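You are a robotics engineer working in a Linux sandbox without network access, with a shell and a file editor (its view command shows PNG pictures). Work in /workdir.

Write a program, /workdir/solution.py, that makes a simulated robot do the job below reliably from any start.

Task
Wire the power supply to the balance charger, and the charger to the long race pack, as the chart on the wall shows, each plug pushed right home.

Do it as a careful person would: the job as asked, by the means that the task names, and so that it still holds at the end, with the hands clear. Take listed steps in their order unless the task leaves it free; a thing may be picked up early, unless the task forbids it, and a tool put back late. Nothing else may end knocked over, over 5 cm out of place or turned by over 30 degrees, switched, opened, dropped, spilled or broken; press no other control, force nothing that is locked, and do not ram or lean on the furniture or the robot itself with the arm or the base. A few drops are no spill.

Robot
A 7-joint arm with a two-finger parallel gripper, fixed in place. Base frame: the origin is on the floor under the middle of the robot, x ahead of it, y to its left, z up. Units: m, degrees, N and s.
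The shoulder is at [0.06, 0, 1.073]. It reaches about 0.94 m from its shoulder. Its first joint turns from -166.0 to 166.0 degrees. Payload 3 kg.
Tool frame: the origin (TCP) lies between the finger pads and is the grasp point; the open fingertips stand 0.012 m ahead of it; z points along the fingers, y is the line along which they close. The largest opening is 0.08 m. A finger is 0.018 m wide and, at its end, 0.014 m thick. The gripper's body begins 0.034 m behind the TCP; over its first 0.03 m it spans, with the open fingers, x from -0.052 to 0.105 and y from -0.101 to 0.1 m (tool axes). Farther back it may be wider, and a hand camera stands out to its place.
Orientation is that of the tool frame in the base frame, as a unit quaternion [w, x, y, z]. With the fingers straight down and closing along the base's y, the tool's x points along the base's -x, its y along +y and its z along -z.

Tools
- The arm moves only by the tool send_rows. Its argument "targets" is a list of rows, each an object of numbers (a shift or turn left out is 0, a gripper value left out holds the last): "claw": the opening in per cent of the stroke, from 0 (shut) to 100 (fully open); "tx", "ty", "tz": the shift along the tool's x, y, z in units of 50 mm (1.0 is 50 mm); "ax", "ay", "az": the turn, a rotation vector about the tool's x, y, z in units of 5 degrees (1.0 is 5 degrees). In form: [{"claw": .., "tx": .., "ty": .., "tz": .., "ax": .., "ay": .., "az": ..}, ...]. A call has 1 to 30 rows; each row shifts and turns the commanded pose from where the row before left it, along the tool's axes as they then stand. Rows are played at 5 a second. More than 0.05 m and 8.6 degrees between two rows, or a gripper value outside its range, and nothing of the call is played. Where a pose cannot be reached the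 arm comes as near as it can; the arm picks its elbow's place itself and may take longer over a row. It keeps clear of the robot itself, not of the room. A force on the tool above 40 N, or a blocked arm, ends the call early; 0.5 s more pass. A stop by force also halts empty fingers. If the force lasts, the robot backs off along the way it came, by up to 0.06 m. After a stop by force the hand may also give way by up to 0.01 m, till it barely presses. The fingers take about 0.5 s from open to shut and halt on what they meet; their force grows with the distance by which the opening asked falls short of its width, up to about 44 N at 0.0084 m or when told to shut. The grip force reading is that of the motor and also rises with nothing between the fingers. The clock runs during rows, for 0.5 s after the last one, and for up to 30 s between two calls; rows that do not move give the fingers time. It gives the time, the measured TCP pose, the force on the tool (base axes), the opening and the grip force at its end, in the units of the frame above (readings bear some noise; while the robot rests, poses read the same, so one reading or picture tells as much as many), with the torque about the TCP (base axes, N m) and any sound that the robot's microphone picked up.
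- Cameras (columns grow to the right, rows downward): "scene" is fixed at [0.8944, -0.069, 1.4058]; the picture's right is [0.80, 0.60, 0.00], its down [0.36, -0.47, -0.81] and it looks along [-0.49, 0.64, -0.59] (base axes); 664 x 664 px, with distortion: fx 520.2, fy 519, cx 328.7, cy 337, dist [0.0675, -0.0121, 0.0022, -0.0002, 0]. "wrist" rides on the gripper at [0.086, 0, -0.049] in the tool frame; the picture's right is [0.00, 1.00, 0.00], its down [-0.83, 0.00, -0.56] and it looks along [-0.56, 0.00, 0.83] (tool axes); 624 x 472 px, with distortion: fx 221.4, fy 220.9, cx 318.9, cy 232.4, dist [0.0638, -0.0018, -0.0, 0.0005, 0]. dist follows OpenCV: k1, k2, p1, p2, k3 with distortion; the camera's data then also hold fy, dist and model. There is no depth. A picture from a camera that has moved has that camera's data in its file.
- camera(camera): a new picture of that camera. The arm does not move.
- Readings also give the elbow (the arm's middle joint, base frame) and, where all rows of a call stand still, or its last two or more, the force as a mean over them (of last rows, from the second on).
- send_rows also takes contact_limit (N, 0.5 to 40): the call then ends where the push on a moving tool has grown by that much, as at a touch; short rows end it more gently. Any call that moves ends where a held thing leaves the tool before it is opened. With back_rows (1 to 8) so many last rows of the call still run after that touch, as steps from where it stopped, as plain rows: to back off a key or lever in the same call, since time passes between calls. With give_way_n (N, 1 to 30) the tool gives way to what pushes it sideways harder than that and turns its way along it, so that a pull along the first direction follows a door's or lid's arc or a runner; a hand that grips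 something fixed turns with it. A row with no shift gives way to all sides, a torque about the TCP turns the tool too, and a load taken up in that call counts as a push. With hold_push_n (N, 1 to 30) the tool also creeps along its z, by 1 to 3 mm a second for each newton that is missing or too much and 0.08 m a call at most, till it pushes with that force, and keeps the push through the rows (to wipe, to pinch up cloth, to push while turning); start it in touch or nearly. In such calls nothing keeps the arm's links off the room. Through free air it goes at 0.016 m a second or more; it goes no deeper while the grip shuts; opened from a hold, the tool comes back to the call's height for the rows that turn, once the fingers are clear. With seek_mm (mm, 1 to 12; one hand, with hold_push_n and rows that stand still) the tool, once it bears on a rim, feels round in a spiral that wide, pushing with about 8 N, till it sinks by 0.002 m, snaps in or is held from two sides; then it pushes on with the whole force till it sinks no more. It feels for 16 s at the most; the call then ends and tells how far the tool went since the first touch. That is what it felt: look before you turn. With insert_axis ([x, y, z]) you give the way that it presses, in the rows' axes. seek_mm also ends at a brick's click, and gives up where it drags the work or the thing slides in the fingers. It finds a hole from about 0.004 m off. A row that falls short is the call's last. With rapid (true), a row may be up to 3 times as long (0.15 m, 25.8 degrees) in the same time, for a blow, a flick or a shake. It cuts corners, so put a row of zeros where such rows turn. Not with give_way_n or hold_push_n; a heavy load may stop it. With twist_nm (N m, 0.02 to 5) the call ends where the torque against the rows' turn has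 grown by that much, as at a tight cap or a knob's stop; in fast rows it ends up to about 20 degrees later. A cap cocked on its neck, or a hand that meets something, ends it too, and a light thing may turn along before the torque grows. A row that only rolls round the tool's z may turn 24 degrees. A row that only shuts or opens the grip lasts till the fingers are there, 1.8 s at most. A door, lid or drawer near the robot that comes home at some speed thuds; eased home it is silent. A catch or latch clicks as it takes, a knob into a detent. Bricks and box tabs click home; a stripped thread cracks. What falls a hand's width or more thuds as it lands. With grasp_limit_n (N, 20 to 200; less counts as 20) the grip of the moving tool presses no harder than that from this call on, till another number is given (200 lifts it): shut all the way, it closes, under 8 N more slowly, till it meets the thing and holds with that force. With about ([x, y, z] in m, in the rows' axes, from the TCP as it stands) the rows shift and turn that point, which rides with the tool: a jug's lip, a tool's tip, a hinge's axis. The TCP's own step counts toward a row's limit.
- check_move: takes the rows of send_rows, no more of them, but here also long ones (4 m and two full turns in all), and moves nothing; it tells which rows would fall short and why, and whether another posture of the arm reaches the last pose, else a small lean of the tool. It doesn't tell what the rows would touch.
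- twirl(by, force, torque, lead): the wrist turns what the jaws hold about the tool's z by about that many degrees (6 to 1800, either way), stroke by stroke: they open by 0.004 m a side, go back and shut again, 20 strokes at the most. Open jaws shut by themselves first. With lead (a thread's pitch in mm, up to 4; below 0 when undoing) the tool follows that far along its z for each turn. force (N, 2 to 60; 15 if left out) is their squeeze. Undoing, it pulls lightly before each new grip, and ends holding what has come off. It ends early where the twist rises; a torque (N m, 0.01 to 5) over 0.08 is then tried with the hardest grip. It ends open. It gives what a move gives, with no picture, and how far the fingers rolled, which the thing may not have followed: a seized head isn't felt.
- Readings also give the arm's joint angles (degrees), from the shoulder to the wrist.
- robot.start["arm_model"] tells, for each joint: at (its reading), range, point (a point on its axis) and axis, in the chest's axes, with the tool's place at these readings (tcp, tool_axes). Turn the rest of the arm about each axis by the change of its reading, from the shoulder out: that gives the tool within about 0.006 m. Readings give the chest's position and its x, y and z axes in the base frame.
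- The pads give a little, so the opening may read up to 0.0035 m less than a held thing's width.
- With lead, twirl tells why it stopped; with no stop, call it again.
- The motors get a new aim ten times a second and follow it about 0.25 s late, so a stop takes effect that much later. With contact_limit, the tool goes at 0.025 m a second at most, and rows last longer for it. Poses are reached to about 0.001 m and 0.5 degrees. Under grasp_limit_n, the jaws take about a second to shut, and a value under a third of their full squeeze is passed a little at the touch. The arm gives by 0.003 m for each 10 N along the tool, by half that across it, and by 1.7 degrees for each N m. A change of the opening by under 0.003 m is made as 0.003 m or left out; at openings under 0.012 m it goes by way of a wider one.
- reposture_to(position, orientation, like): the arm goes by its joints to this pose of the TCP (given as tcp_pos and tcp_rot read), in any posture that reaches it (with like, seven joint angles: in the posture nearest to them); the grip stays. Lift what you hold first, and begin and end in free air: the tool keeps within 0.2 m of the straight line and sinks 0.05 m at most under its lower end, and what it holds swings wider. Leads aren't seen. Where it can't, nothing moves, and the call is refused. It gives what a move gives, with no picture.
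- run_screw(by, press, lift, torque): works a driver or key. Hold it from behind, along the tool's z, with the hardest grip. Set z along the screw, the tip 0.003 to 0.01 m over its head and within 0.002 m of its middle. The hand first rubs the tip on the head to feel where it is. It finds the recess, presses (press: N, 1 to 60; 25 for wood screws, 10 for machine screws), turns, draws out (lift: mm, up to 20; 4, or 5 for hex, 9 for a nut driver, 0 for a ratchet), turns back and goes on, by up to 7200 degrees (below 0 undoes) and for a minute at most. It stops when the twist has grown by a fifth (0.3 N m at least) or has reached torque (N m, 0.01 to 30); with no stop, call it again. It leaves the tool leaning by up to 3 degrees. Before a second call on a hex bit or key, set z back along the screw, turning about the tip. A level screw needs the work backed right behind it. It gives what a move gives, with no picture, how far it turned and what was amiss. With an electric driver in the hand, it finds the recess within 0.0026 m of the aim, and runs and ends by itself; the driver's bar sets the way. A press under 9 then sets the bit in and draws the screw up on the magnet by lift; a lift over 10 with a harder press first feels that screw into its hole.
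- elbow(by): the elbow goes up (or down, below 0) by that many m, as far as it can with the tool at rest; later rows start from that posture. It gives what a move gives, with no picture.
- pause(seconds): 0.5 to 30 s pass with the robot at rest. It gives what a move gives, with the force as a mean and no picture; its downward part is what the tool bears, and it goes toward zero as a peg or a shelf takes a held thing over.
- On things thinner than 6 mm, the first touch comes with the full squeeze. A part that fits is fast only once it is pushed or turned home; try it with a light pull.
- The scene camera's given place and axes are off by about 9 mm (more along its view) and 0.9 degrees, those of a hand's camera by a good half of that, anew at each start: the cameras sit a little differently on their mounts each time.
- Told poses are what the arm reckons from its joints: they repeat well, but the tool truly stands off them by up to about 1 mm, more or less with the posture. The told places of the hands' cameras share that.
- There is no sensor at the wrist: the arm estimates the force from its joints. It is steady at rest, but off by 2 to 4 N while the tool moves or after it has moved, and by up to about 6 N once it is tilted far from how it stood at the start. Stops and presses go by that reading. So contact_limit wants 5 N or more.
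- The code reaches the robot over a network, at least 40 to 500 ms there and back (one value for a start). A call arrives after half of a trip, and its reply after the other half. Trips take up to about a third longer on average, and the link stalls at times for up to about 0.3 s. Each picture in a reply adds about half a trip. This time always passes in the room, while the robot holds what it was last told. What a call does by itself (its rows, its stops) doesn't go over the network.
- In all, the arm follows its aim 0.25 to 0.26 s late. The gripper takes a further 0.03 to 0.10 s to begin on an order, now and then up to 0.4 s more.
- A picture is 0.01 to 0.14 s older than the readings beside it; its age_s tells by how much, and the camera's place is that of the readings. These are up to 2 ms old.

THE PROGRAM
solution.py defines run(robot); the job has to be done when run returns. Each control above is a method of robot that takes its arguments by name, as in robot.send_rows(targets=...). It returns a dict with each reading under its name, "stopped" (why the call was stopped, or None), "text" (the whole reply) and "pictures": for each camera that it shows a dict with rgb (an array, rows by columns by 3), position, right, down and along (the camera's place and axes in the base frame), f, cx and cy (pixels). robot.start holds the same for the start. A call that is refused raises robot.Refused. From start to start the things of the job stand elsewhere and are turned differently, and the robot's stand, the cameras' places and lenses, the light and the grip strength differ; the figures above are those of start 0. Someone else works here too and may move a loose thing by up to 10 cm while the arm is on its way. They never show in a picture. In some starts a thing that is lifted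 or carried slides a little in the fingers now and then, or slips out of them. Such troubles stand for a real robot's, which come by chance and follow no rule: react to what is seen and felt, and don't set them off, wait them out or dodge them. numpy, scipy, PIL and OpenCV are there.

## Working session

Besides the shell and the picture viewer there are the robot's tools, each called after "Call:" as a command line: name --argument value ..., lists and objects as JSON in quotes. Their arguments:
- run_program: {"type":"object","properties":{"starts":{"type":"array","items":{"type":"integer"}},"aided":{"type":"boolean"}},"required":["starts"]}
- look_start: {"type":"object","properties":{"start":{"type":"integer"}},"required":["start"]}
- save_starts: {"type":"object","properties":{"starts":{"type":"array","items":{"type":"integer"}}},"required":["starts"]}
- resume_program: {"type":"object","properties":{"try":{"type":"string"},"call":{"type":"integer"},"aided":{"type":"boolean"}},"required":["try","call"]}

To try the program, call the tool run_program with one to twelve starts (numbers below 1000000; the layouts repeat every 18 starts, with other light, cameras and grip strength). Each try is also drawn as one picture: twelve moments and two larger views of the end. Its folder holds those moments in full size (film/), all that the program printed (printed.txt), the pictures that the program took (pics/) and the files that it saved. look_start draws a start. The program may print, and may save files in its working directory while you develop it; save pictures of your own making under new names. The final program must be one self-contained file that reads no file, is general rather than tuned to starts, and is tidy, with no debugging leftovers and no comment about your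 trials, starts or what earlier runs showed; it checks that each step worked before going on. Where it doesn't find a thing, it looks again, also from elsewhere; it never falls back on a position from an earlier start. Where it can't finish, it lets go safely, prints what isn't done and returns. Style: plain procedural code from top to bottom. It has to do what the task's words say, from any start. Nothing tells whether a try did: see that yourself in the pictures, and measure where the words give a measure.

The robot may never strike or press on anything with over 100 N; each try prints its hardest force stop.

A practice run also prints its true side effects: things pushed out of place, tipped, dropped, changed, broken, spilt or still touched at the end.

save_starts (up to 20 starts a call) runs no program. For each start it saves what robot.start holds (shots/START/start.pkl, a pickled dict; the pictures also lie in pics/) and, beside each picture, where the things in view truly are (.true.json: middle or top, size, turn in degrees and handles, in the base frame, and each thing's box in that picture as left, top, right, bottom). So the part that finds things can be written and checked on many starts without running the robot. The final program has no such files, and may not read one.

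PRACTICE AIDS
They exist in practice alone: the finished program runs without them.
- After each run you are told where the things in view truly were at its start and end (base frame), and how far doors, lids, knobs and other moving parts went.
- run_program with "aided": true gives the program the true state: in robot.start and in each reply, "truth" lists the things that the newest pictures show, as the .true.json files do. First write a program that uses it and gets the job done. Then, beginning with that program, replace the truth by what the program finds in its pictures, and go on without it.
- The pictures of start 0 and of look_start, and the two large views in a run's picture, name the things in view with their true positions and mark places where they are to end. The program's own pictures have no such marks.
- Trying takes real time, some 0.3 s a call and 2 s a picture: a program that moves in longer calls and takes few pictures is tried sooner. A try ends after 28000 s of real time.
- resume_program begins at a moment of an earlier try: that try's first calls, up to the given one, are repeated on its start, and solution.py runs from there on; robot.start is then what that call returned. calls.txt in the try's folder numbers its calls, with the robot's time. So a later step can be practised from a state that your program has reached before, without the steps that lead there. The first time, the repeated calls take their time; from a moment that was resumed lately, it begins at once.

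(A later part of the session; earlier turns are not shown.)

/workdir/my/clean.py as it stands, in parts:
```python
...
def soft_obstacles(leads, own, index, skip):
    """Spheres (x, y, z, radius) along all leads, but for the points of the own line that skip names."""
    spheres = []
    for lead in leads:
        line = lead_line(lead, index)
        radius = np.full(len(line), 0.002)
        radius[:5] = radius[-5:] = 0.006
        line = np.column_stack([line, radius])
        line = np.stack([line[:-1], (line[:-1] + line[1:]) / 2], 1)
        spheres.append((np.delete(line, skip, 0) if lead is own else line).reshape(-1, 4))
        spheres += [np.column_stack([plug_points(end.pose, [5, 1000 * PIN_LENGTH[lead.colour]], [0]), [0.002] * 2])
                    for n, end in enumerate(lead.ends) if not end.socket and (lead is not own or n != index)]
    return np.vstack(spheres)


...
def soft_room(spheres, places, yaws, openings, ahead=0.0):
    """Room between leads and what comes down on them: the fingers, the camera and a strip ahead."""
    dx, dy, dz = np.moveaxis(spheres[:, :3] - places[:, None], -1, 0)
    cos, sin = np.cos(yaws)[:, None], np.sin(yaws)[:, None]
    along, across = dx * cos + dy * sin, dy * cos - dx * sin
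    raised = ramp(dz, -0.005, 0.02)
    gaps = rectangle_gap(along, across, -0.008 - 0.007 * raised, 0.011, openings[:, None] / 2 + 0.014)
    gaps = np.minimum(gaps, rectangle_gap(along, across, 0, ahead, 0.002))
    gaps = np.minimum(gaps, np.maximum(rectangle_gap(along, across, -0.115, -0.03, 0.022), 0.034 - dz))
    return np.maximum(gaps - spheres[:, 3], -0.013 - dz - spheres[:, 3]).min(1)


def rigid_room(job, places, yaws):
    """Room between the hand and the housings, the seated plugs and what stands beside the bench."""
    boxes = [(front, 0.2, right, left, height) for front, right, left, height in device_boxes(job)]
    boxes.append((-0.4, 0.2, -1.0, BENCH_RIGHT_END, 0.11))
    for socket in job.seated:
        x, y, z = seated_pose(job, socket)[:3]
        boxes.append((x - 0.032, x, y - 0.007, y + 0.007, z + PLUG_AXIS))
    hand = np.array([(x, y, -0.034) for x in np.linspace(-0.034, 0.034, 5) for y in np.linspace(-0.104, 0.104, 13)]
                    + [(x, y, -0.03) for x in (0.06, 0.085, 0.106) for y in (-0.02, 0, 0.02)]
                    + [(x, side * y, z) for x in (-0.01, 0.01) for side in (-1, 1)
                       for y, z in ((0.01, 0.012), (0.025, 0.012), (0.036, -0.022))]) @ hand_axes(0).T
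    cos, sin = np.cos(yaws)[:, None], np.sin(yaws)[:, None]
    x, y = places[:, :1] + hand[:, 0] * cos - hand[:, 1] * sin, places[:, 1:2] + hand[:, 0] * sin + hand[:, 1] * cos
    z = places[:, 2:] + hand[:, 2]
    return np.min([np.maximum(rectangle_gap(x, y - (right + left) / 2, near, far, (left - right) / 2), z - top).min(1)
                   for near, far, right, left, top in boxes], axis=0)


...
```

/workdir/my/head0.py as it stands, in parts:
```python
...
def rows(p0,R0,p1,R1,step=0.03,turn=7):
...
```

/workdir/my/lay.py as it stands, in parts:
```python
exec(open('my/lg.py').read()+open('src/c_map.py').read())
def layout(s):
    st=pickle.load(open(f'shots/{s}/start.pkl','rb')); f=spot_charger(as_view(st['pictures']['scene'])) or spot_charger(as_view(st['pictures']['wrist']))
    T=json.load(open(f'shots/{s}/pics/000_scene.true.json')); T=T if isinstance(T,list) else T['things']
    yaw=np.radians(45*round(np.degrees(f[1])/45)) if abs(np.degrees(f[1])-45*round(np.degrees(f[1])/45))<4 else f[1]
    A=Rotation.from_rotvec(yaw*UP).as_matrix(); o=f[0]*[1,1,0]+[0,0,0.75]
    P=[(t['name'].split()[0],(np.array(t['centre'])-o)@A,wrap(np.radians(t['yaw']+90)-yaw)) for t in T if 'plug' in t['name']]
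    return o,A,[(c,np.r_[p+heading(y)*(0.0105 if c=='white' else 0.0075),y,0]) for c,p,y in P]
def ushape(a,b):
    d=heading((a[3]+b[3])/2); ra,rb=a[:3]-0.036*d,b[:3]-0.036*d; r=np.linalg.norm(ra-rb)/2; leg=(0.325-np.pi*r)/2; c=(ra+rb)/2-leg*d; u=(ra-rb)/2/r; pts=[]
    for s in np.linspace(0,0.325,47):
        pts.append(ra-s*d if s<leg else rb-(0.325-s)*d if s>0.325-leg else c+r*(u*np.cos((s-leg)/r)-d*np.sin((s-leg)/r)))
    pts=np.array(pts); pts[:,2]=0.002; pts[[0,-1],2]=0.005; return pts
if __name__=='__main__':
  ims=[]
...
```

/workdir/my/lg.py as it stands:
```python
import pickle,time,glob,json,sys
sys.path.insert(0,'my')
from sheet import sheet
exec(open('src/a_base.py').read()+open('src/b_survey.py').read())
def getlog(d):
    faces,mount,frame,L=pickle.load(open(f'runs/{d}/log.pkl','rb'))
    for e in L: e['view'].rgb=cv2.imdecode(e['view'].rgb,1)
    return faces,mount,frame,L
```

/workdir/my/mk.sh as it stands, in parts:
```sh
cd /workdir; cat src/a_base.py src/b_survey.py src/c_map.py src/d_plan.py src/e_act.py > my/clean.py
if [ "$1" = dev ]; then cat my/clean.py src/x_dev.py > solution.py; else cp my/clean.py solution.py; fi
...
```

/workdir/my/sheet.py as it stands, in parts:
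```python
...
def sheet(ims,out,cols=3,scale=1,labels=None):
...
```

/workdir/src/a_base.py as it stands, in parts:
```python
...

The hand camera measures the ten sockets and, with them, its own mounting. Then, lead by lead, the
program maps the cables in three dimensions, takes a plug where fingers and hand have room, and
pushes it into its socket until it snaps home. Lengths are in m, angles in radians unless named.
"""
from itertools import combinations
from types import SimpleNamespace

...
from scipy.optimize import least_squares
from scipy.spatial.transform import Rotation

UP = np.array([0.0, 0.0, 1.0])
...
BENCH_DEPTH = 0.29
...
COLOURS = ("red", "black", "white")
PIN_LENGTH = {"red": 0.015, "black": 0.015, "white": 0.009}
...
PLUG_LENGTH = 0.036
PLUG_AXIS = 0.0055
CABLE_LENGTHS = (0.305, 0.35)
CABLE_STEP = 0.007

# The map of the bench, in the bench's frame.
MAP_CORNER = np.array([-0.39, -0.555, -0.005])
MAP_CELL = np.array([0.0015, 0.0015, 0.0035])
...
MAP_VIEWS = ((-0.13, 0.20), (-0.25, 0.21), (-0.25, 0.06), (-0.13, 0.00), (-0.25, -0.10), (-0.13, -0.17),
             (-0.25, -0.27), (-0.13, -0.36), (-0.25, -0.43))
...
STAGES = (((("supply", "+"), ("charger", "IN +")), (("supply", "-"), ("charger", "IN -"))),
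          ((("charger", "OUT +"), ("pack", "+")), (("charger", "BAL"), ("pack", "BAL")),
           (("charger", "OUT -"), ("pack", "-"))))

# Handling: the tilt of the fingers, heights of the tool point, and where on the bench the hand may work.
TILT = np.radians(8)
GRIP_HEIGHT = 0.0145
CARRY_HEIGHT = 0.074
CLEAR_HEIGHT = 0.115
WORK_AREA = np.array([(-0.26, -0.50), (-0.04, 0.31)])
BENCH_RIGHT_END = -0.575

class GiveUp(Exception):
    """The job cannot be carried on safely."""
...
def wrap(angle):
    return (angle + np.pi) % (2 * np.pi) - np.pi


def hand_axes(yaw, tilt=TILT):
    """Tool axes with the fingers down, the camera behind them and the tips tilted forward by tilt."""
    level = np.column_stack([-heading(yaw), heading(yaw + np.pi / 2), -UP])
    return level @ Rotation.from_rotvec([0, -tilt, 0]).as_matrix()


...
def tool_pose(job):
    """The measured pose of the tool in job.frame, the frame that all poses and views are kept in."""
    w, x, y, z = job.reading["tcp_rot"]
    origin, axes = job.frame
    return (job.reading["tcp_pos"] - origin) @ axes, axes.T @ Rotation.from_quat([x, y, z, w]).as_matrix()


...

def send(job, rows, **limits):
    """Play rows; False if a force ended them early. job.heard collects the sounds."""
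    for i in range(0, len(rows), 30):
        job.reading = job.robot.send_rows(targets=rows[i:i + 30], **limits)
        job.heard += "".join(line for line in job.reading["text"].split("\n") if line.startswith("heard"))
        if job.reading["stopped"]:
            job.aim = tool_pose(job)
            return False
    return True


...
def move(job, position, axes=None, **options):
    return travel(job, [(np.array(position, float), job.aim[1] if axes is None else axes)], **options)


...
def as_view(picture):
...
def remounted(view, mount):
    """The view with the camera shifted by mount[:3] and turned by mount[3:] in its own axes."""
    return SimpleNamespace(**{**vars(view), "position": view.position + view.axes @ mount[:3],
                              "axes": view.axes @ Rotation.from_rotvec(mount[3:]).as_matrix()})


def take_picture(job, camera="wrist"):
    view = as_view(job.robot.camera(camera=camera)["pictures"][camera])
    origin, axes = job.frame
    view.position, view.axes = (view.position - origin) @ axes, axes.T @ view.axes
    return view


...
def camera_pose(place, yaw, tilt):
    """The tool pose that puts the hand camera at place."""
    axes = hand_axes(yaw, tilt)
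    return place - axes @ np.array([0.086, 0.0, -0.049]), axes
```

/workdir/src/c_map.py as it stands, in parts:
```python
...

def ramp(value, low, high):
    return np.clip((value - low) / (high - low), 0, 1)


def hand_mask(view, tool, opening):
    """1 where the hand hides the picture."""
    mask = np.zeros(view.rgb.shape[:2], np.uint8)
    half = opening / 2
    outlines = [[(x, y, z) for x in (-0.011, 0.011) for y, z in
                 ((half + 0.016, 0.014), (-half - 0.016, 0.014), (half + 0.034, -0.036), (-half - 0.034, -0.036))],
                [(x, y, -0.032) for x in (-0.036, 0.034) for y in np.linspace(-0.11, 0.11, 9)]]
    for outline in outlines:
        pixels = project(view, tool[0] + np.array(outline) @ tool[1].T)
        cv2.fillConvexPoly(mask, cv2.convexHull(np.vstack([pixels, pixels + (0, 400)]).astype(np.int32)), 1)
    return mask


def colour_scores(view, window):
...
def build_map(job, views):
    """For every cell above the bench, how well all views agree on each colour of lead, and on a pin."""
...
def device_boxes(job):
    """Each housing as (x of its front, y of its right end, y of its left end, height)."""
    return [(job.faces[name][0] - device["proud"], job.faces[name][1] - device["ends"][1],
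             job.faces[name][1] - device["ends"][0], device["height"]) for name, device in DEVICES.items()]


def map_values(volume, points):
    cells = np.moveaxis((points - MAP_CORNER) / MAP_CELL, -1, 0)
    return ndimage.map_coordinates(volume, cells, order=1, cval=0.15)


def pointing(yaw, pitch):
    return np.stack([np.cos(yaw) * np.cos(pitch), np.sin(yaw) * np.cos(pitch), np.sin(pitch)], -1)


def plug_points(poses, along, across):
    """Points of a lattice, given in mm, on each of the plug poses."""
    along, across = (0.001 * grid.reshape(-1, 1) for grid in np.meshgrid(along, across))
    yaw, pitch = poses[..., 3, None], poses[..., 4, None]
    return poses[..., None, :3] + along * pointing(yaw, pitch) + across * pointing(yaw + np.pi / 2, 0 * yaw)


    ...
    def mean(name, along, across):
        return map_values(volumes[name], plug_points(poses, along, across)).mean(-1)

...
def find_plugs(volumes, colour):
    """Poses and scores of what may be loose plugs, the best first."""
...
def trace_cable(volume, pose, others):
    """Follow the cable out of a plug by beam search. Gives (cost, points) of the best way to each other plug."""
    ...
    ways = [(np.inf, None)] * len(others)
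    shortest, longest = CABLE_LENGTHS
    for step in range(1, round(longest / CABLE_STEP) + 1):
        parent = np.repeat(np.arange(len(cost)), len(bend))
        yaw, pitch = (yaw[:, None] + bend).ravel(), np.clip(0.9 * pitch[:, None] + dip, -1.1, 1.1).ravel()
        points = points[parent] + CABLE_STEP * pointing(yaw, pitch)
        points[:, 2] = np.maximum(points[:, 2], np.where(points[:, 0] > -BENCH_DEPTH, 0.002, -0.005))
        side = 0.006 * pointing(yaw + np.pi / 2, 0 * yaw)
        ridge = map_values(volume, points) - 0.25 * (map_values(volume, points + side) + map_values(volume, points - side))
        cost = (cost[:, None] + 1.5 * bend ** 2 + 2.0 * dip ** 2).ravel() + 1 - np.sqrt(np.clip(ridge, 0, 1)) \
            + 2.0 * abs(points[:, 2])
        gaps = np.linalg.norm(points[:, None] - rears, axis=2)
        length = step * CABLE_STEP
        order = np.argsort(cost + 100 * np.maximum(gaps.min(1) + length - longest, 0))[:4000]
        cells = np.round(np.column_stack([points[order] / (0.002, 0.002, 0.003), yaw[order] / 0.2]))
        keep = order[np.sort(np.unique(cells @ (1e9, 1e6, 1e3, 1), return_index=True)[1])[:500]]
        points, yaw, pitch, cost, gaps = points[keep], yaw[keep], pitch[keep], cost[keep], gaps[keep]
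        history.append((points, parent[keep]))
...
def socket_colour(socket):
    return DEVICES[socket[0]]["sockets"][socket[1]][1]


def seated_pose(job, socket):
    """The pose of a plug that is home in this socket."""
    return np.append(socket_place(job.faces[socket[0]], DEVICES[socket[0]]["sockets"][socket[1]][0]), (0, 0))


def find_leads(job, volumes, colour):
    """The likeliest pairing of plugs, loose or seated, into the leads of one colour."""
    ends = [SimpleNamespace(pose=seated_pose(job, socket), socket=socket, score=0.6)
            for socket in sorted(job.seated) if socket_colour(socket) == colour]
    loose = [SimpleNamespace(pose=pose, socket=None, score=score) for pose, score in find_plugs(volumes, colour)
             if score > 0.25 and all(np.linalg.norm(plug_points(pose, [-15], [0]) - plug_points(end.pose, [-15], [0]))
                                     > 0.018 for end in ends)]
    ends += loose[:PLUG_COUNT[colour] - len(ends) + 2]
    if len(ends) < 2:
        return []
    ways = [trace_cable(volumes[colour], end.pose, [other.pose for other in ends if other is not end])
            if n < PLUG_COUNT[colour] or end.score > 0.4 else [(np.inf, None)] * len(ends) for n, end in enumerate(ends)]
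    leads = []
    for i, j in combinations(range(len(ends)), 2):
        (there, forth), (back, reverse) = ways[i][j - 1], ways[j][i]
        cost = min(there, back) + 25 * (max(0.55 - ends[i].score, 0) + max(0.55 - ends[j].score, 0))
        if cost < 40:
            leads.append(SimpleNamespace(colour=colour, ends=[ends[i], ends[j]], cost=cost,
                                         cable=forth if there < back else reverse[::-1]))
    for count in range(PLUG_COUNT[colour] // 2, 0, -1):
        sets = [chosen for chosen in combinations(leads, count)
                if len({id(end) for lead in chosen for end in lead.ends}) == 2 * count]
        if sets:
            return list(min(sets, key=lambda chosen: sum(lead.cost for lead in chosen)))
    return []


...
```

View /workdir/my/z.png

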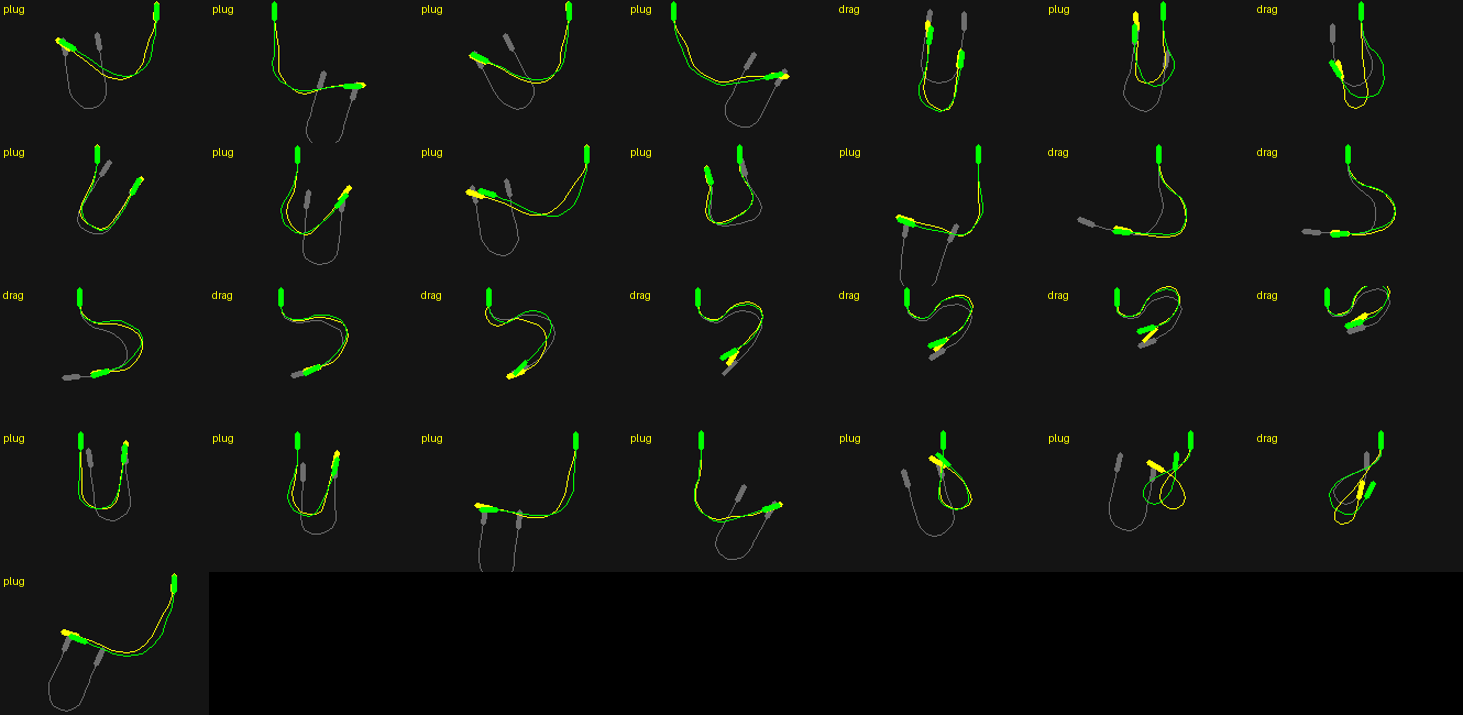

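```bash
cd /workdir && python3 - <<'EOF'
import re
s=open('src/a_base.py').read()
s=s.replace('''The hand camera measures the ten sockets and, with them, its own mounting. Then, lead by lead, the
program maps the cables in three dimensions, takes a plug where fingers and hand have room, and
pushes it into its socket until it snaps home. Lengths are in m, angles in radians unless named.
"""
from itertools import combinations
''','''The hand camera measures the ten sockets and, with them, its own mounting. Before every move the
program maps the five leads anew. It drags a lead aside where one is in the way; else it takes the
plug that is due, looks at how it sits in the fingers, and pushes it into its socket until it snaps
home. Lengths are in m and angles in radians, unless other units are named.
"""
from itertools import combinations, permutations
''')
s=s.replace("from scipy.spatial.transform","from scipy.spatial import cKDTree\nfrom scipy.spatial.transform")
s=s.replace('''           (("charger", "OUT -"), ("pack", "-"))))
''','''           (("charger", "OUT -"), ("pack", "-"))))
LINKS = STAGES[0] + STAGES[1]
''')
s=s.replace('''CLEAR_HEIGHT = 0.115
WORK_AREA = np.array([(-0.26, -0.50), (-0.04, 0.31)])
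''','''DRAG_LIFT = 0.012
CLEAR_HEIGHT = 0.115
WORK_AREA = np.array([(-0.34, -0.50), (-0.04, 0.31)])
''')
s=s.replace('''def send(job, rows, **limits):
    """Play rows; False if a force ended them early. job.heard collects the sounds."""
    for i in range(0, len(rows), 30):
        job.reading = job.robot.send_rows(targets=rows[i:i + 30], **limits)
        job.heard += "".join(line for line in job.reading["text"].split("\\n") if line.startswith("heard"))
''','''def listen(job, reply):
    """Count the snaps of plugs that go home, and note the pop of one that comes out."""
    sounds = " ".join(line for line in reply["text"].split("\\n") if line.startswith("heard"))
    job.snaps += "snap" in sounds
    if "pop" in sounds:
        job.popped, job.felt = True, set()
    return reply


def send(job, rows, **limits):
    """Play rows; False if a force ended them early."""
    for i in range(0, len(rows), 30):
        job.reading = listen(job, job.robot.send_rows(targets=rows[i:i + 30], **limits))
''')
s=s.replace('as_view(job.robot.camera(camera=camera)["pictures"][camera])','as_view(listen(job, job.robot.camera(camera=camera))["pictures"][camera])')
s=s.replace('''def hand_axes(yaw''','''def ramp(value, low, high):
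    return np.clip((value - low) / (high - low), 0, 1)


def respaced(line, count):
    """The line of points, or each of several, with count points instead."""
    size = line.shape[-2]
    return np.maximum(1 - abs(np.linspace(0, size - 1, count)[:, None] - np.arange(size)), 0) @ line


def rectangle_gap(along, across, back, front, half_width):
    """Distance from a rectangle in the plan; negative inside it."""
    along, across = np.maximum(back - along, along - front), abs(across) - half_width
    return np.hypot(np.maximum(along, 0), np.maximum(across, 0)) + np.minimum(np.maximum(along, across), 0)


def hand_axes(yaw''')
open('src/a_base.py','w').write(s)

s=open('src/c_map.py').read()
s=s.replace('''def ramp(value, low, high):
    return np.clip((value - low) / (high - low), 0, 1)


''','')
s=s.replace('''        ridge = map_values(volume, points) - 0.25 * (map_values(volume, points + side) + map_values(volume, points - side))
''','''        ridge = map_values(volume, points) - 0.25 * sum(map_values(volume, points + n * side) for n in (-1, 1))
''')
a=s.index('def find_leads')
s=s[:a]+'''def join_ends(volume, ends, count):
    """The likeliest count leads between these plugs that leave no seated plug out; or none."""
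    lost = [(np.inf, None)] * len(ends)
    ways = [trace_cable(volume, end.pose, [other.pose for other in ends if other is not end])
            if n < 2 * count or end.score > 0.4 else lost for n, end in enumerate(ends)]
    leads = []
    for i, j in combinations(range(len(ends)), 2):
        (there, forth), (back, reverse) = ways[i][j - 1], ways[j][i]
        cost = min(there, back) + 25 * (max(0.55 - ends[i].score, 0) + max(0.55 - ends[j].score, 0))
        sockets = ends[i].socket, ends[j].socket
        if sockets in LINKS or cost < 40 and None in sockets:
            leads.append(SimpleNamespace(ends=[ends[i], ends[j]], cost=cost,
                                         cable=forth if there < back else reverse[::-1]))
    seated = {id(end) for end in ends if end.socket}
    sets = [(chosen, {id(end) for lead in chosen for end in lead.ends}) for chosen in combinations(leads, count)]
    return list(min((chosen for chosen, used in sets if len(used) == 2 * count and used >= seated),
                    key=lambda chosen: sum(lead.cost for lead in chosen), default=[]))


def find_leads(job, volumes, colour):
    """The leads of one colour, each with the link that it serves; free ones take the links from left to right."""
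    leads, ends, links, taken = [], [], [], []
    for link in (link for link in LINKS if socket_colour(link[0]) == colour):
        seated = [SimpleNamespace(pose=seated_pose(job, socket), socket=socket, score=0.6)
                  for socket in link if socket in job.seated]
        taken += [plug_points(end.pose, [-15], [0]) for end in seated]
        if len(seated) == 2:
            leads += join_ends(volumes[colour], seated, 1)
        else:
            ends += seated
            links.append(link)
    if links:
        loose = [SimpleNamespace(pose=pose, socket=None, score=score) for pose, score in find_plugs(volumes, colour)
                 if score > 0.25 and all(np.linalg.norm(plug_points(pose, [-15], [0]) - at) > 0.018 for at in taken)]
        ends = (ends + loose)[:2 * len(links) + 2]
        leads += join_ends(volumes[colour], ends, len(links)) if len(ends) >= 2 * len(links) else []
    unbegun = [link for link in links if job.seated.isdisjoint(link)]
    for lead in sorted(leads, key=lambda lead: -lead.cable[:, 1].mean()):
        lead.colour, socket = colour, lead.ends[0].socket
        lead.link = next(link for link in LINKS if socket in link) if socket else unbegun.pop(0)
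    return leads


def lead_line(lead, index=0):
    """The lead as points from the nose of this plug to the nose of the other."""
    first, last = (plug_points(end.pose, -np.arange(0, 35, 7), [0]) for end in lead.ends)
    line = np.vstack([first, lead.cable, last[::-1]])
    return line[::-1] if index else line


def lies_under(volumes, lead, other):
    """Whether the other lead passes over this one: at some crossing it is the higher and the better seen."""
    own, theirs = respaced(lead_line(lead), 400), respaced(lead_line(other), 400)
    gaps, nearest = cKDTree(theirs[:, :2]).query(own[:, :2])
    crossings, count = ndimage.label(gaps < 0.002)
    excess = (theirs[nearest, 2] - own[:, 2]) / 0.005 \\
        + (map_values(volumes[other.colour], theirs[nearest]) - map_values(volumes[lead.colour], own)) / 0.3
    return any(excess[crossings == n + 1].mean() > 0 for n in range(count))


def hand_view(job):
    view = remounted(take_picture(job), job.mount)
    view.hidden = hand_mask(view, tool_pose(job), job.reading["grip_width"])
    return view


def look_over_bench(job, shift):
    places = [np.append(place, 0) + shift for place in MAP_VIEWS]
    views = []
    for place in places if job.aim[0][1] > -0.1 else places[::-1]:
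        move(job, *camera_pose(place, 0, np.radians(-15)), opening=0.012)
        views.append(hand_view(job))
    return build_map(job, views)


def map_leads(job):
    """Find all five leads, looking again from other places if one is missing.

    A seated plug that the map shows only faintly is felt for, the more readily after a pop.
    """
    for shift in ((0, 0, 0.22), (-0.02, -0.05, 0.20), (0.03, 0.04, 0.25), (0, 0, 0.18), (-0.04, 0.02, 0.23)):
        volumes = look_over_bench(job, shift)
        bodies = {socket: plug_points(seated_pose(job, socket), range(-34, -13, 4), [0]) for socket in job.seated}
        faint = [socket for socket in sorted(job.seated - job.felt)
                 if map_values(volumes[socket_colour(socket)], bodies[socket]).mean() < (0.5 if job.popped else 0.2)]
        job.popped = False
        for socket in faint:
            feel_for_plug(job, socket)
        leads = [] if faint else [lead for colour in COLOURS for lead in find_leads(job, volumes, colour)]
        if len(leads) == len(LINKS):
            for lead in leads:
                lead.under = {other.link for other in leads if other is not lead and lies_under(volumes, lead, other)}
            return leads
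    raise GiveUp("not all leads were found")
'''
open('src/c_map.py','w').write(s)
EOF
cat > src/d_plan.py <<'EOF'


# ---------------------------------------------------------------- room for the hand

def soft_obstacles(leads, own, index, skip):
    """Spheres (x, y, z, radius) along all leads, but for the points of the own line that skip names."""
    spheres = []
    for lead in leads:
        line = lead_line(lead, index)
        radius = np.full(len(line), 0.002)
        radius[:5] = radius[-5:] = 0.006
        line = np.column_stack([line, radius])
        line = np.stack([line[:-1], (line[:-1] + line[1:]) / 2], 1)
        spheres.append((np.delete(line, skip, 0) if lead is own else line).reshape(-1, 4))
        spheres += [np.column_stack([plug_points(end.pose, [5, 1000 * PIN_LENGTH[lead.colour]], [0]), [0.002] * 2])
                    for n, end in enumerate(lead.ends) if not end.socket and (lead is not own or n != index)]
    return np.vstack(spheres)


def soft_room(spheres, places, yaws, openings, ahead=0.0):
    """Room between leads and what comes down on them: the fingers, the camera and a strip ahead."""
    dx, dy, dz = np.moveaxis(spheres[:, :3] - places[:, None], -1, 0)
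    cos, sin = np.cos(yaws)[:, None], np.sin(yaws)[:, None]
    along, across = dx * cos + dy * sin, dy * cos - dx * sin
    raised = ramp(dz, -0.005, 0.02)
    gaps = rectangle_gap(along, across, -0.008 - 0.007 * raised, 0.011, openings[:, None] / 2 + 0.014)
    gaps = np.minimum(gaps, rectangle_gap(along, across, 0, ahead, 0.002))
    gaps = np.minimum(gaps, np.maximum(rectangle_gap(along, across, -0.115, -0.03, 0.022), 0.03 - dz))
    return np.maximum(gaps - spheres[:, 3], -0.013 - dz - spheres[:, 3]).min(1)


def rigid_room(job, places, yaws, tilt=TILT):
    """Room between the hand and the housings, the seated plugs and what stands beside the bench."""
    boxes = [(front, 0.2, right, left, height) for front, right, left, height in device_boxes(job)]
    boxes.append((-0.4, 0.2, -1.0, BENCH_RIGHT_END, 0.11))
    for socket in job.seated:
        x, y, z = seated_pose(job, socket)[:3]
        boxes.append((x - 0.032, x, y - 0.007, y + 0.007, z + PLUG_AXIS))
    hand = np.array([(x, y, -0.034) for x in np.linspace(-0.034, 0.034, 7) for y in np.linspace(-0.104, 0.104, 13)]
                    + [(x, y, z) for x, z in ((-0.052, -0.042), (0.06, -0.03), (0.085, -0.03), (0.106, -0.03))
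                       for y in (-0.022, 0, 0.022)]
                    + [(x, side * y, z) for x in (-0.01, 0.01) for side in (-1, 1)
                       for y, z in ((0.01, 0.012), (0.025, 0.012), (0.036, -0.022))]) @ hand_axes(0, tilt).T
    cos, sin = np.cos(yaws)[:, None], np.sin(yaws)[:, None]
    x, y = places[:, :1] + hand[:, 0] * cos - hand[:, 1] * sin, places[:, 1:2] + hand[:, 0] * sin + hand[:, 1] * cos
    z = places[:, 2:] + hand[:, 2]
    return np.min([np.maximum(rectangle_gap(x, y - (right + left) / 2, near, far, (left - right) / 2), z - top).min(1)
                   for near, far, right, left, top in boxes], axis=0)


def arm_reaches(job, places, yaws):
    """Whether the places are clear of the arm's stand, and its last joint can give these yaws there."""
    away = places + job.frame[0] @ job.frame[1]
    turn = wrap(yaws) - np.arctan2(away[:, 1], away[:, 0])
    return (turn > np.radians(-105)) & (abs(wrap(yaws)) < np.radians(150)) & (np.hypot(*away.T[:2]) > 0.27)


def visits(job, places):
    """How often the fingers were sent to each of these places since a plug last went in."""
    return sum((np.linalg.norm(places - place, axis=-1) < 0.01 for place in job.visited), np.zeros(len(places)))


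def best_grip(job, spheres, colour, pose):
    """The best grip on a plug for pushing it in. Its room is below 0 if none will do.

    The fingers may come down askew: they turn the plug as they shut.
    """
    depth, skew = (grid.ravel() for grid in np.meshgrid((0.018, 0.021, 0.024), np.radians(range(-30, 31, 5))))
    places = pose[:3] - depth[:, None] * pointing(pose[3], pose[4])
    places[:, 2] = GRIP_HEIGHT + np.where(places[:, 2] > PLUG_AXIS + 0.003, places[:, 2] - PLUG_AXIS, 0)
    yaws = wrap(pose[3] + skew)
    openings = 0.006 + 0.012 / np.cos(skew) + 0.018 * abs(np.tan(skew))
    room = np.minimum(soft_room(spheres, places, yaws, openings, 0.018 + PIN_LENGTH[colour]) - 0.0015,
                      rigid_room(job, places, yaws) - 0.003)
    usable = arm_reaches(job, places, yaws) & (visits(job, places) < 2) & (abs(pose[4]) < np.radians(12))
    room = np.where(usable, room, -0.03)
    best = (np.minimum(room, 0.008) - 0.006 * abs(skew) - 0.3 * (depth - 0.018) + (room > 0)).argmax()
    return SimpleNamespace(place=places[best], yaw=yaws[best], opening=openings[best], depth=depth[best],
                           room=room[best])


def plan_grip(job, leads, lead, index):
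    return best_grip(job, soft_obstacles(leads, lead, index, slice(0, 9)), lead.colour, lead.ends[index].pose)


def plan_pinch(job, leads, lead, node):
    """The best way to pinch the lead at this node. Its room is below 0 if none will do."""
    if node in GRIP_NODES:
        return plan_grip(job, leads, lead, GRIP_NODES.index(node))
    line = lead_line(lead)
    at = 5 + round((node - 2) / (NODES - 5) * (len(lead.cable) - 1))
    tangent = line[at - 1] - line[at + 1]
    skew = np.radians(np.tile([0, -15, 15, -30, 30], 2))
    yaws = wrap(np.arctan2(tangent[1], tangent[0]) + skew + np.repeat([0, np.pi], 5))
    places = np.tile(np.append(line[at, :2], max(GRIP_HEIGHT - 0.001, line[at, 2] + 0.005)), (len(yaws), 1))
    openings = 0.012 + 0.018 * abs(np.tan(skew))
    spheres = soft_obstacles(leads, lead, 0, slice(at - 4, at + 4))
    room = np.minimum(soft_room(spheres, places, yaws, openings) - 0.0015, rigid_room(job, places, yaws) - 0.003)
    usable = arm_reaches(job, places, yaws) & (visits(job, places) < 2) & (places[:, 0] > 0.01 - BENCH_DEPTH)
    room = np.where(usable, room, -0.03)
    best = (np.minimum(room, 0.008) - 0.006 * abs(skew) - 0.001 * abs(yaws) + (room > 0)).argmax()
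    return SimpleNamespace(place=places[best], yaw=yaws[best], opening=openings[best], room=room[best])


# ---------------------------------------------------------------- foreseeing how the leads will lie

def lead_nodes(lead):
    """The lead in the plan as evenly spaced nodes from nose to nose, three of them on each plug."""
    first, last = (plug_points(end.pose, [0, -18, -36], [0]) for end in lead.ends)
    return np.vstack([first, respaced(lead.cable, NODES - 4)[1:-1], last[::-1]])[:, :2]


def slide(lead, nodes, node, shifts, turn=(0.0, 0.0)):
    """How the lead slides when one node is drawn along each of the shifts: its nodes by step and shift.

    Each step is the least movement, against friction and stiffness, that keeps the lead's length.
    turn is added on the way to the chord between the neighbours of the held node.
    """
    steps = 16
    links, bends = np.diff(np.eye(NODES), axis=0), np.diff(np.eye(NODES), 2, axis=0)
    friction, stiffness = np.ones(NODES), np.full(NODES - 2, 800.0)
    friction[:3], friction[-3:] = (1e5 if end.socket else (8, 150, 8) for end in lead.ends)
    friction[node], stiffness[[0, -1]] = 1e6, 2e4
    chord = links[node - 1] + links[node]
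    drag = np.kron(np.diag(friction) + bends.T * stiffness @ bends + 2e4 * np.outer(chord, chord), np.eye(2))
    drive = (1e6 * np.kron(np.eye(NODES)[node], shifts) + 2e4 * np.kron(chord, turn)) / steps
    lengths = np.linalg.norm(np.diff(nodes, axis=0), axis=1)
    states = [np.repeat(nodes[None], len(shifts), 0)]
    for _ in range(steps):
        runs = np.diff(states[-1], axis=1)
        now = np.linalg.norm(runs, axis=2)
        stretch = (links[:, :, None] * (runs / now[..., None])[:, :, None]).reshape(len(shifts), NODES - 1, -1)
        load = drive + 2e4 * ((lengths - now)[:, None] @ stretch)[:, 0]
        motion = np.linalg.solve(drag + 2e4 * stretch.transpose(0, 2, 1) @ stretch, load[..., None])
        states.append(states[-1] + motion.reshape(-1, NODES, 2))
    return np.array(states[1:])


def carried(lead, nodes, index, noses):
    """The lead's nodes once this plug is brought to each of the places, pointing at the sockets."""
    node = GRIP_NODES[index]
    turn = np.array([PLUG_LENGTH if index else -PLUG_LENGTH, 0]) - (nodes[node + 1] - nodes[node - 1])
    return slide(lead, nodes, node, noses - (0.018, 0) - nodes[node], turn)[-1]


def loose_plugs(lead, nodes):
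    """For each loose plug of the lead: its grip point, its pin's tip and the nodes from its end on."""
    return [(own[..., 1, :], 1.8 * own[..., 0, :] - 0.8 * own[..., 1, :], own)
            for end, own in zip(lead.ends, (nodes, nodes[..., ::-1, :])) if not end.socket]


def loop_depth(job, link, grip, tip):
    """How far a plug intrudes on the place that the lead of this link takes up once it is in."""
    left, right = (seated_pose(job, socket)[1] for socket in link)
    span = left - right
    gaps = [rectangle_gap(point[..., 0], point[..., 1] - (left + right) / 2, 0.4 * span - 0.155, 1, span / 2 - 0.06)
            for point in (grip, tip)]
    return np.maximum(0.088 - gaps[0], 0.064 - gaps[1])


def gap_to(lead, points):
    return cKDTree(respaced(lead_line(lead)[:, :2], 110)).query(points, distance_upper_bound=0.05)[0]


def mess(job, leads, order, lead, nodes):
    """How much this lead would hinder the work, in each of the shapes that nodes gives.

    order holds the open leads by their turn; what hinders the first of them counts most.
    """
    turn = {each.link: n for n, each in enumerate(order)}
    weight = {each.link: 1.0 if each is order[0] else 0.4 for each in leads}
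    others = [other for other in leads if other is not lead]
    earlier = [other for other in others if turn.get(other.link, -1) < turn[lead.link]]
    middle = np.mean([seated_pose(job, socket)[1] for socket in lead.link])
    line = respaced(nodes, 3 * NODES)
    total = 0.0
    for grip, tip, own in loose_plugs(lead, nodes):
        yaw = abs(np.arctan2(tip[..., 1] - grip[..., 1], tip[..., 0] - grip[..., 0]))
        swing = np.clip(yaw - 0.3, 0, np.pi / 2)
        gaps = [np.linalg.norm(own[..., 5:, :] - grip[..., None, :], axis=-1).min(-1)]
        gaps += [np.minimum(gap_to(other, grip), gap_to(other, tip) + 0.02) for other in others]
        total += weight[lead.link] * (ramp(np.min(gaps, axis=0), 0.04, 0.022) + 0.15 * yaw + ramp(yaw, 1.6, 2.4)
                                      + ramp(grip[..., 0] + 0.104 * np.sin(swing) + 0.04 * np.cos(swing), -0.04, 0))
        total += abs(grip[..., 1] - middle) + 40 * np.maximum(0.06 - BENCH_DEPTH - grip[..., 0], 0) \
            + 40 * np.maximum(abs(grip[..., 1] - WORK_AREA[:, 1].mean()) - np.ptp(WORK_AREA[:, 1]) / 2, 0)
        for other in earlier:
            depth = loop_depth(job, other.link, grip, tip)
            total += weight[other.link] * (0.6 * ramp(depth, -0.012, 0.008) + 6 * np.maximum(depth, 0))
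    for other in others:
        for grip, _, _ in loose_plugs(other, lead_nodes(other)):
            total += weight[other.link] * ramp(np.linalg.norm(line - grip, axis=-1).min(-1), 0.04, 0.022)
        goes_first = 0 <= turn.get(other.link, -1) < turn[lead.link]
        if other.link in lead.under:
            harm = 0.2 if goes_first else weight[lead.link]
        else:
            harm = weight[other.link] if goes_first else 0.2
        contact = ramp(gap_to(other, line), 0.012, 0.004)
        total += harm * (contact.max(-1) + 0.03 * contact.sum(-1))
    return total


# ---------------------------------------------------------------- choosing the next move

def plug_moves(job, leads, lead):
    """The plugs of this lead that can be gripped, with their sockets; first the one that leaves the other most room."""
    nodes = lead_nodes(lead)
    runs = np.diff(nodes, axis=0)
    first = lead.ends[0].socket or lead.link[int(wrap(np.diff(np.arctan2(runs[:, 1], runs[:, 0]))).sum() < 0)]
    moves = []
    for index, socket in enumerate(lead.link if first == lead.link[0] else lead.link[::-1]):
        grip = None if lead.ends[index].socket else plan_grip(job, leads, lead, index)
        if grip is None or grip.room <= 0:
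            continue
        after = carried(lead, nodes, index, seated_pose(job, socket)[None, :2])[0]
        leaves = 0.05
        if not lead.ends[1 - index].socket:
            own = after if index else after[::-1]
            spheres = np.vstack([soft_obstacles([other for other in leads if other is not lead], None, 0, None),
                                 np.column_stack([respaced(own[4:], 50), np.full((50, 2), 0.003)])])
            pose = np.r_[own[0], PLUG_AXIS, np.arctan2(*(own[0] - own[2])[::-1]), 0]
            leaves = best_grip(job, spheres, lead.colour, pose).room
        moves.append(SimpleNamespace(lead=lead, index=index, socket=socket, grip=grip, after=after, leaves=leaves))
    return sorted(moves, key=lambda move: -min(move.leaves, 0.02) - min(move.grip.room, 0.004))


def is_ready(job, leads, lead):
    """Whether this lead can go in now without fouling another, or its own second plug."""
    plugs = [plug for other in leads if other is not lead for plug in loose_plugs(other, lead_nodes(other))]
    return bool(lead.moves and lead.moves[0].leaves > 0.002 and not lead.under
                and all(loop_depth(job, lead.link, grip, tip) < 0.005 for grip, tip, _ in plugs))


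def work_order(job, leads):
    """The open leads, stage by stage, in the order in which they hinder each other least; a begun one first."""
    stages = [[lead for lead in leads if lead.link in stage and not job.seated >= set(lead.link)] for stage in STAGES]
    stages = [stage for stage in stages if stage]
    if not stages:
        return []
    for lead in leads:
        lead.moves = plug_moves(job, leads, lead) if any(lead is due for due in stages[0]) else []

    def hindrance(order):
        return 20 * job.seated.isdisjoint(order[0].link) - 2 * is_ready(job, leads, order[0]) \
            + sum(mess(job, leads, order, lead, lead_nodes(lead)) for lead in order)

    return min((list(first) + list(then) for first in permutations(stages[0])
                for then in permutations(sum(stages[1:], []))), key=hindrance)


def drag_risks(job, leads, lead, pinch, goals, states):
    """What speaks against each drag, by step and way: the hand or a plug running into something, or a taut cable."""
    places, yaws = goals.reshape(-1, 3), np.full(goals[..., 0].size, pinch.yaw)
    others = [other for other in leads if other is not lead]
    room = soft_room(soft_obstacles(others, None, 0, None), places + DRAG_LIFT * UP, yaws, 0 * yaws + 0.008)
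    fine = (rigid_room(job, places, yaws) > 0.003) & arm_reaches(job, places, yaws) \
        & (places[:, :2] > WORK_AREA[0]).all(1) & (places[:, :2] < WORK_AREA[1]).all(1)
    nodes = lead_nodes(lead)
    if lead.ends[0].socket:
        cable = 0.018 * (np.linalg.norm(nodes - pinch.place[:2], axis=1).argmin() - 2)
        reach = np.linalg.norm(places - plug_points(lead.ends[0].pose, [-1000 * PLUG_LENGTH], [0]), axis=1)
        fine &= reach < 0.88 * cable
    risks = np.where(fine, ramp(room, 0, -0.006), 100).reshape(goals.shape[:2])
    for (grip, _, own), (start, _, _) in zip(loose_plugs(lead, states), loose_plugs(lead, nodes)):
        moved = ramp(np.linalg.norm(grip - start, axis=-1), 0.005, 0.015)
        for other in others:
            meeting = ramp(gap_to(other, own[..., :3, :]).min(-1), 0.014, 0.008)
            risks += (1.0 if other.link in lead.under else 0.3) * moved * meeting
    return np.maximum.accumulate(risks) + 0.3 * len(lead.under)


def plan_drag(job, leads, order):
    """The pinch and drag, on any open lead, that promises to lessen the mess most; or None."""
    angles = np.radians(np.arange(0, 360, 15))
    shifts = 0.16 * pointing(angles, 0 * angles)
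    reach = np.arange(1, 17)[:, None] / 16
    best = None
    for lead in order:
        nodes = lead_nodes(lead)
        before = mess(job, leads, order, lead, nodes)
        stuck = [node for index, node in enumerate(GRIP_NODES) if lead is order[0] and not lead.ends[index].socket
                 and all(move.index != index or move.leaves < 0.002 for move in lead.moves)]
        for node in (GRIP_NODES[0], *range(3, NODES - 3), GRIP_NODES[1])[4 * bool(lead.ends[0].socket):]:
            pinch = plan_pinch(job, leads, lead, node)
            if pinch.room <= 0:
                continue
            goals = pinch.place + reach[..., None] * shifts
            states = slide(lead, nodes, node, shifts[:, :2])
            gains = before - mess(job, leads, order, lead, states) - drag_risks(job, leads, lead, pinch, goals, states)
            gains += 0.3 * ramp(np.linalg.norm(states - nodes, axis=-1)[..., stuck], 0.01, 0.04).sum(-1)
            gains -= 0.15 * reach + 0.3 * ramp(pinch.room, 0.004, 0) + 10 * (reach < 0.15)
            choice = np.unravel_index(gains.argmax(), gains.shape)
            if gains[choice] > (best.gain if best else -5):
                best = SimpleNamespace(lead=lead, pinch=pinch, goal=goals[choice], gain=gains[choice],
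                                       after=states[choice])
    return best


def free_spot(job, leads, order, due):
    """Where before its socket the plug in the hand can best be laid down: a place for the tool."""
    x, y = np.meshgrid(np.arange(-0.16, -0.05, 0.02), seated_pose(job, due.socket)[1] + np.arange(-0.1, 0.11, 0.02))
    noses = np.column_stack([x.ravel(), y.ravel()])
    places, yaws = np.column_stack([noses - (due.grip.depth, 0), np.full(len(noses), GRIP_HEIGHT)]), np.zeros(len(noses))
    spheres = soft_obstacles([other for other in leads if other is not due.lead], None, 0, None)
    room = np.minimum(soft_room(spheres, places, yaws, yaws + 0.018, 0.033), rigid_room(job, places, yaws))
    span = np.linalg.norm(noses - due.after[-1 if due.index == 0 else 0], axis=1)
    cost = mess(job, leads, order, due.lead, carried(due.lead, due.after, due.index, noses)) \
        + 3 * ramp(room, 0.006, -0.004) + 30 * np.maximum(span - 0.27, 0) - 2 * noses[:, 0]
    return places[cost.argmin()]
EOF
python3 - <<'EOF'
s=open('/workdir/src/a_base.py').read()
s=s.replace("CABLE_STEP = 0.007\n","CABLE_STEP = 0.007\nNODES = 23\nGRIP_NODES = (1, NODES - 2)\n")
open('/workdir/src/a_base.py','w').write(s)
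EOF
cat > my/t_sim.py <<'EOF'
exec(open('my/lay.py').read().split("if __name__")[0]+open('src/d_plan.py').read())
FACES=pickle.load(open('runs/007_start0/log.pkl','rb'))[0]
C=dict(red=(255,60,60),black=(60,140,255),white=(255,255,255))
def pic(leads,extra=None,S=430):
    px=lambda p:(int((0.36-p[1])*S),int((0.02-p[0])*S)); im=np.zeros((int(.4*S),int(.93*S),3),np.uint8)+25
    cv2.line(im,px((0,1)),px((0,-1)),(90,90,90)); cv2.line(im,px((-.29,1)),px((-.29,-1)),(90,90,90))
    for l in leads:
        N=lead_nodes(l); cv2.polylines(im,[np.array([px(p) for p in N])],False,C[l.colour])
        for a,b in ((0,2),(-1,-3)): cv2.line(im,px(N[a]),px(N[b]),C[l.colour],4)
    if extra is not None:
        cv2.arrowedLine(im,px(extra.pinch.place),px(extra.goal),(0,255,0),1); cv2.polylines(im,[np.array([px(p) for p in extra.after])],False,(255,255,0))
    return im
def setn(job,lead,N):
    for e,n in zip(lead.ends,(N,N[::-1])):
        e.pose=seated_pose(job,e.socket) if e.socket else np.r_[n[0],PLUG_AXIS,np.arctan2(*(n[0]-n[2])[::-1]),0]
    lead.cable=np.column_stack([respaced(N[2:-2],47),np.full(47,0.002)])
    for e,c in zip(lead.ends,(lead.cable,lead.cable[::-1])):
        if e.socket: c[:12,2]=np.linspace(0.042,0.002,12)
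    if lead.ends[1].socket and not lead.ends[0].socket: lead.ends=lead.ends[::-1]; lead.cable=lead.cable[::-1]
def sim(s):
    o,A,P=layout(s); job=SimpleNamespace(faces=FACES,frame=(o,A),seated=set(),visited=[]); leads=[]
    if len(P)<10: return 'incomplete',[]
    for i in range(0,10,2):
        a,b=P[i][1],P[i+1][1]
        leads.append(SimpleNamespace(colour=P[i][0],ends=[SimpleNamespace(pose=p,socket=None) for p in (a,b)],cable=ushape(a,b),under=set()))
    for c in COLOURS:
        for l,k in zip(sorted([l for l in leads if l.colour==c],key=lambda l:-l.cable[:,1].mean()),[k for k in LINKS if socket_colour(k[0])==c]): l.link=k
    cross=lambda l,m:gap_to(m,respaced(lead_nodes(l),200)).min()<0.003
    for l in leads: l.under={m.link for m in leads if m is not l and cross(l,m) and LINKS.index(m.link)>LINKS.index(l.link)}
    def update(l):
        for m in leads:
            if m is l: continue
            if not cross(l,m): l.under.discard(m.link); m.under.discard(l.link)
            elif m.link not in l.under: m.under.add(l.link)
    out=[]; ims=[]; drags=0
    for it in range(30):
        order=work_order(job,leads)
        if not order: break
        l=order[0]; d=None; nm=lambda l:l.colour[0]+str(LINKS.index(l.link))
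        if not is_ready(job,leads,l) and (drags<4 or not l.moves): d=plan_drag(job,leads,order)
        if d and (d.gain>0.2 or not l.moves):
            ims.append(pic(leads,d)); setn(job,d.lead,d.after); update(d.lead); drags+=1; job.visited.append(d.pinch.place); out.append('D%s(%.1f)'%(nm(d.lead),d.gain))
        elif l.moves:
            m=l.moves[0]; out.append(nm(l).upper()+('' if is_ready(job,leads,l) else '!')); l.ends[m.index].socket=m.socket; job.seated.add(m.socket); setn(job,l,m.after); update(l); drags=0; job.visited=[]
        else: out.append('STUCK'); break
    return ' '.join(out),ims+[pic(leads)]
if __name__=='__main__':
    I=[];lab=[]
    for s in eval(sys.argv[1]):
        t0=time.time(); o,ims=sim(s); print(s,o,'%.0fs'%(time.time()-t0),flush=True); I+=ims; lab+=[s]*len(ims)
    sheet(I,sys.argv[2],4,1,lab)
EOF
export OMP_NUM_THREADS=1 OPENBLAS_NUM_THREADS=1; (python3 my/t_sim.py "range(0,9)" my/z.png > my/o1.txt 2>&1 & python3 my/t_sim.py "range(9,18)" my/z2.png > my/o2.txt 2>&1; wait); cat my/o1.txt my/o2.txt
```

```text
0 R0 R0 B1 B1 Dw3(0.8) R2 R2 Dw3(1.3) B4 B4 W3 W3 15s
1 Dr2(2.9) Dr2(1.4) B1 B1 R0 R0 W3 W3 Db4(0.7) B4 B4 Dr2(0.7) R2 R2 27s
2 Dr2(3.0) Db1(1.9) Dr2(0.8) B1 B1 R0 R0 W3 W3 R2 R2 B4 B4 27s
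3 B1 B1 R0 R0 Dw3(2.8) W3 W3 R2 R2 Db4(2.0) B4 B4 12s
4 Db1(2.3) Dr2(1.2) B1 B1 R0 R0 Dw3(1.3) B4 B4 W3 W3 R2 R2 32s
5 B1 B1 R0 R0 Dw3(0.9) R2 R2 Dw3(1.3) B4 B4 Dw3(1.8) W3 W3 16s
6 Dr2(1.2) Db1(1.4) R0 R0 B1 B1 Db4(0.6) W3 W3 R2 R2 B4 B4 33s
7 B1 B1 R0 R0 Dw3(1.7) Db4(0.9) R2 R2 Dw3(1.4) W3 W3 B4 B4 25s
8 Dr2(1.4) R0 R0 Dr2(0.8) B1 B1 W3 W3 B4 B4 R2 R2 21s
9 B1 B1 R0 R0 Db4(1.6) Dr2(0.8) W3 W3 Dr2(1.4) R2 R2 B4 B4 11s
10 Db1(1.2) Dr2(0.7) B1 B1 R0 R0 W3 W3 R2 R2 B4 B4 28s
11 Db1(2.3) Db4(0.7) Dr0(0.6) Dr2(0.4) B1 B1 Dr0(0.6) R0 R0 W3 W3 R2 R2 B4 B4 57s
12 Dr2(0.7) B1 B1 R0 R0 Dw3(2.4) R2 R2 B4 B4 Dw3(1.0) W3 W3 25s
13 Dr2(2.9) Dr2(1.1) B1 B1 R0 R0 Dw3(0.6) B4 B4 W3 W3 R2 R2 31s
14 Dr2(1.2) B1 B1 R0 R0 Dw3(2.1) Db4(1.0) R2 R2 W3 W3 B4 B4 28s
15 B1 B1 R0 R0 Dw3(0.9) W3 W3 R2 R2 B4 B4 12s
16 Db1(2.7) Dr2(0.7) B1 B1 R0 R0 B4 B4 Dw3(1.1) W3 W3 Dr2(0.9) R2 R2 26s
17 Db4(1.0) Dw3(0.7) Dr2(0.6) B1 B1 R0 R0 W3 W3 R2 R2 B4 B4 31s
```

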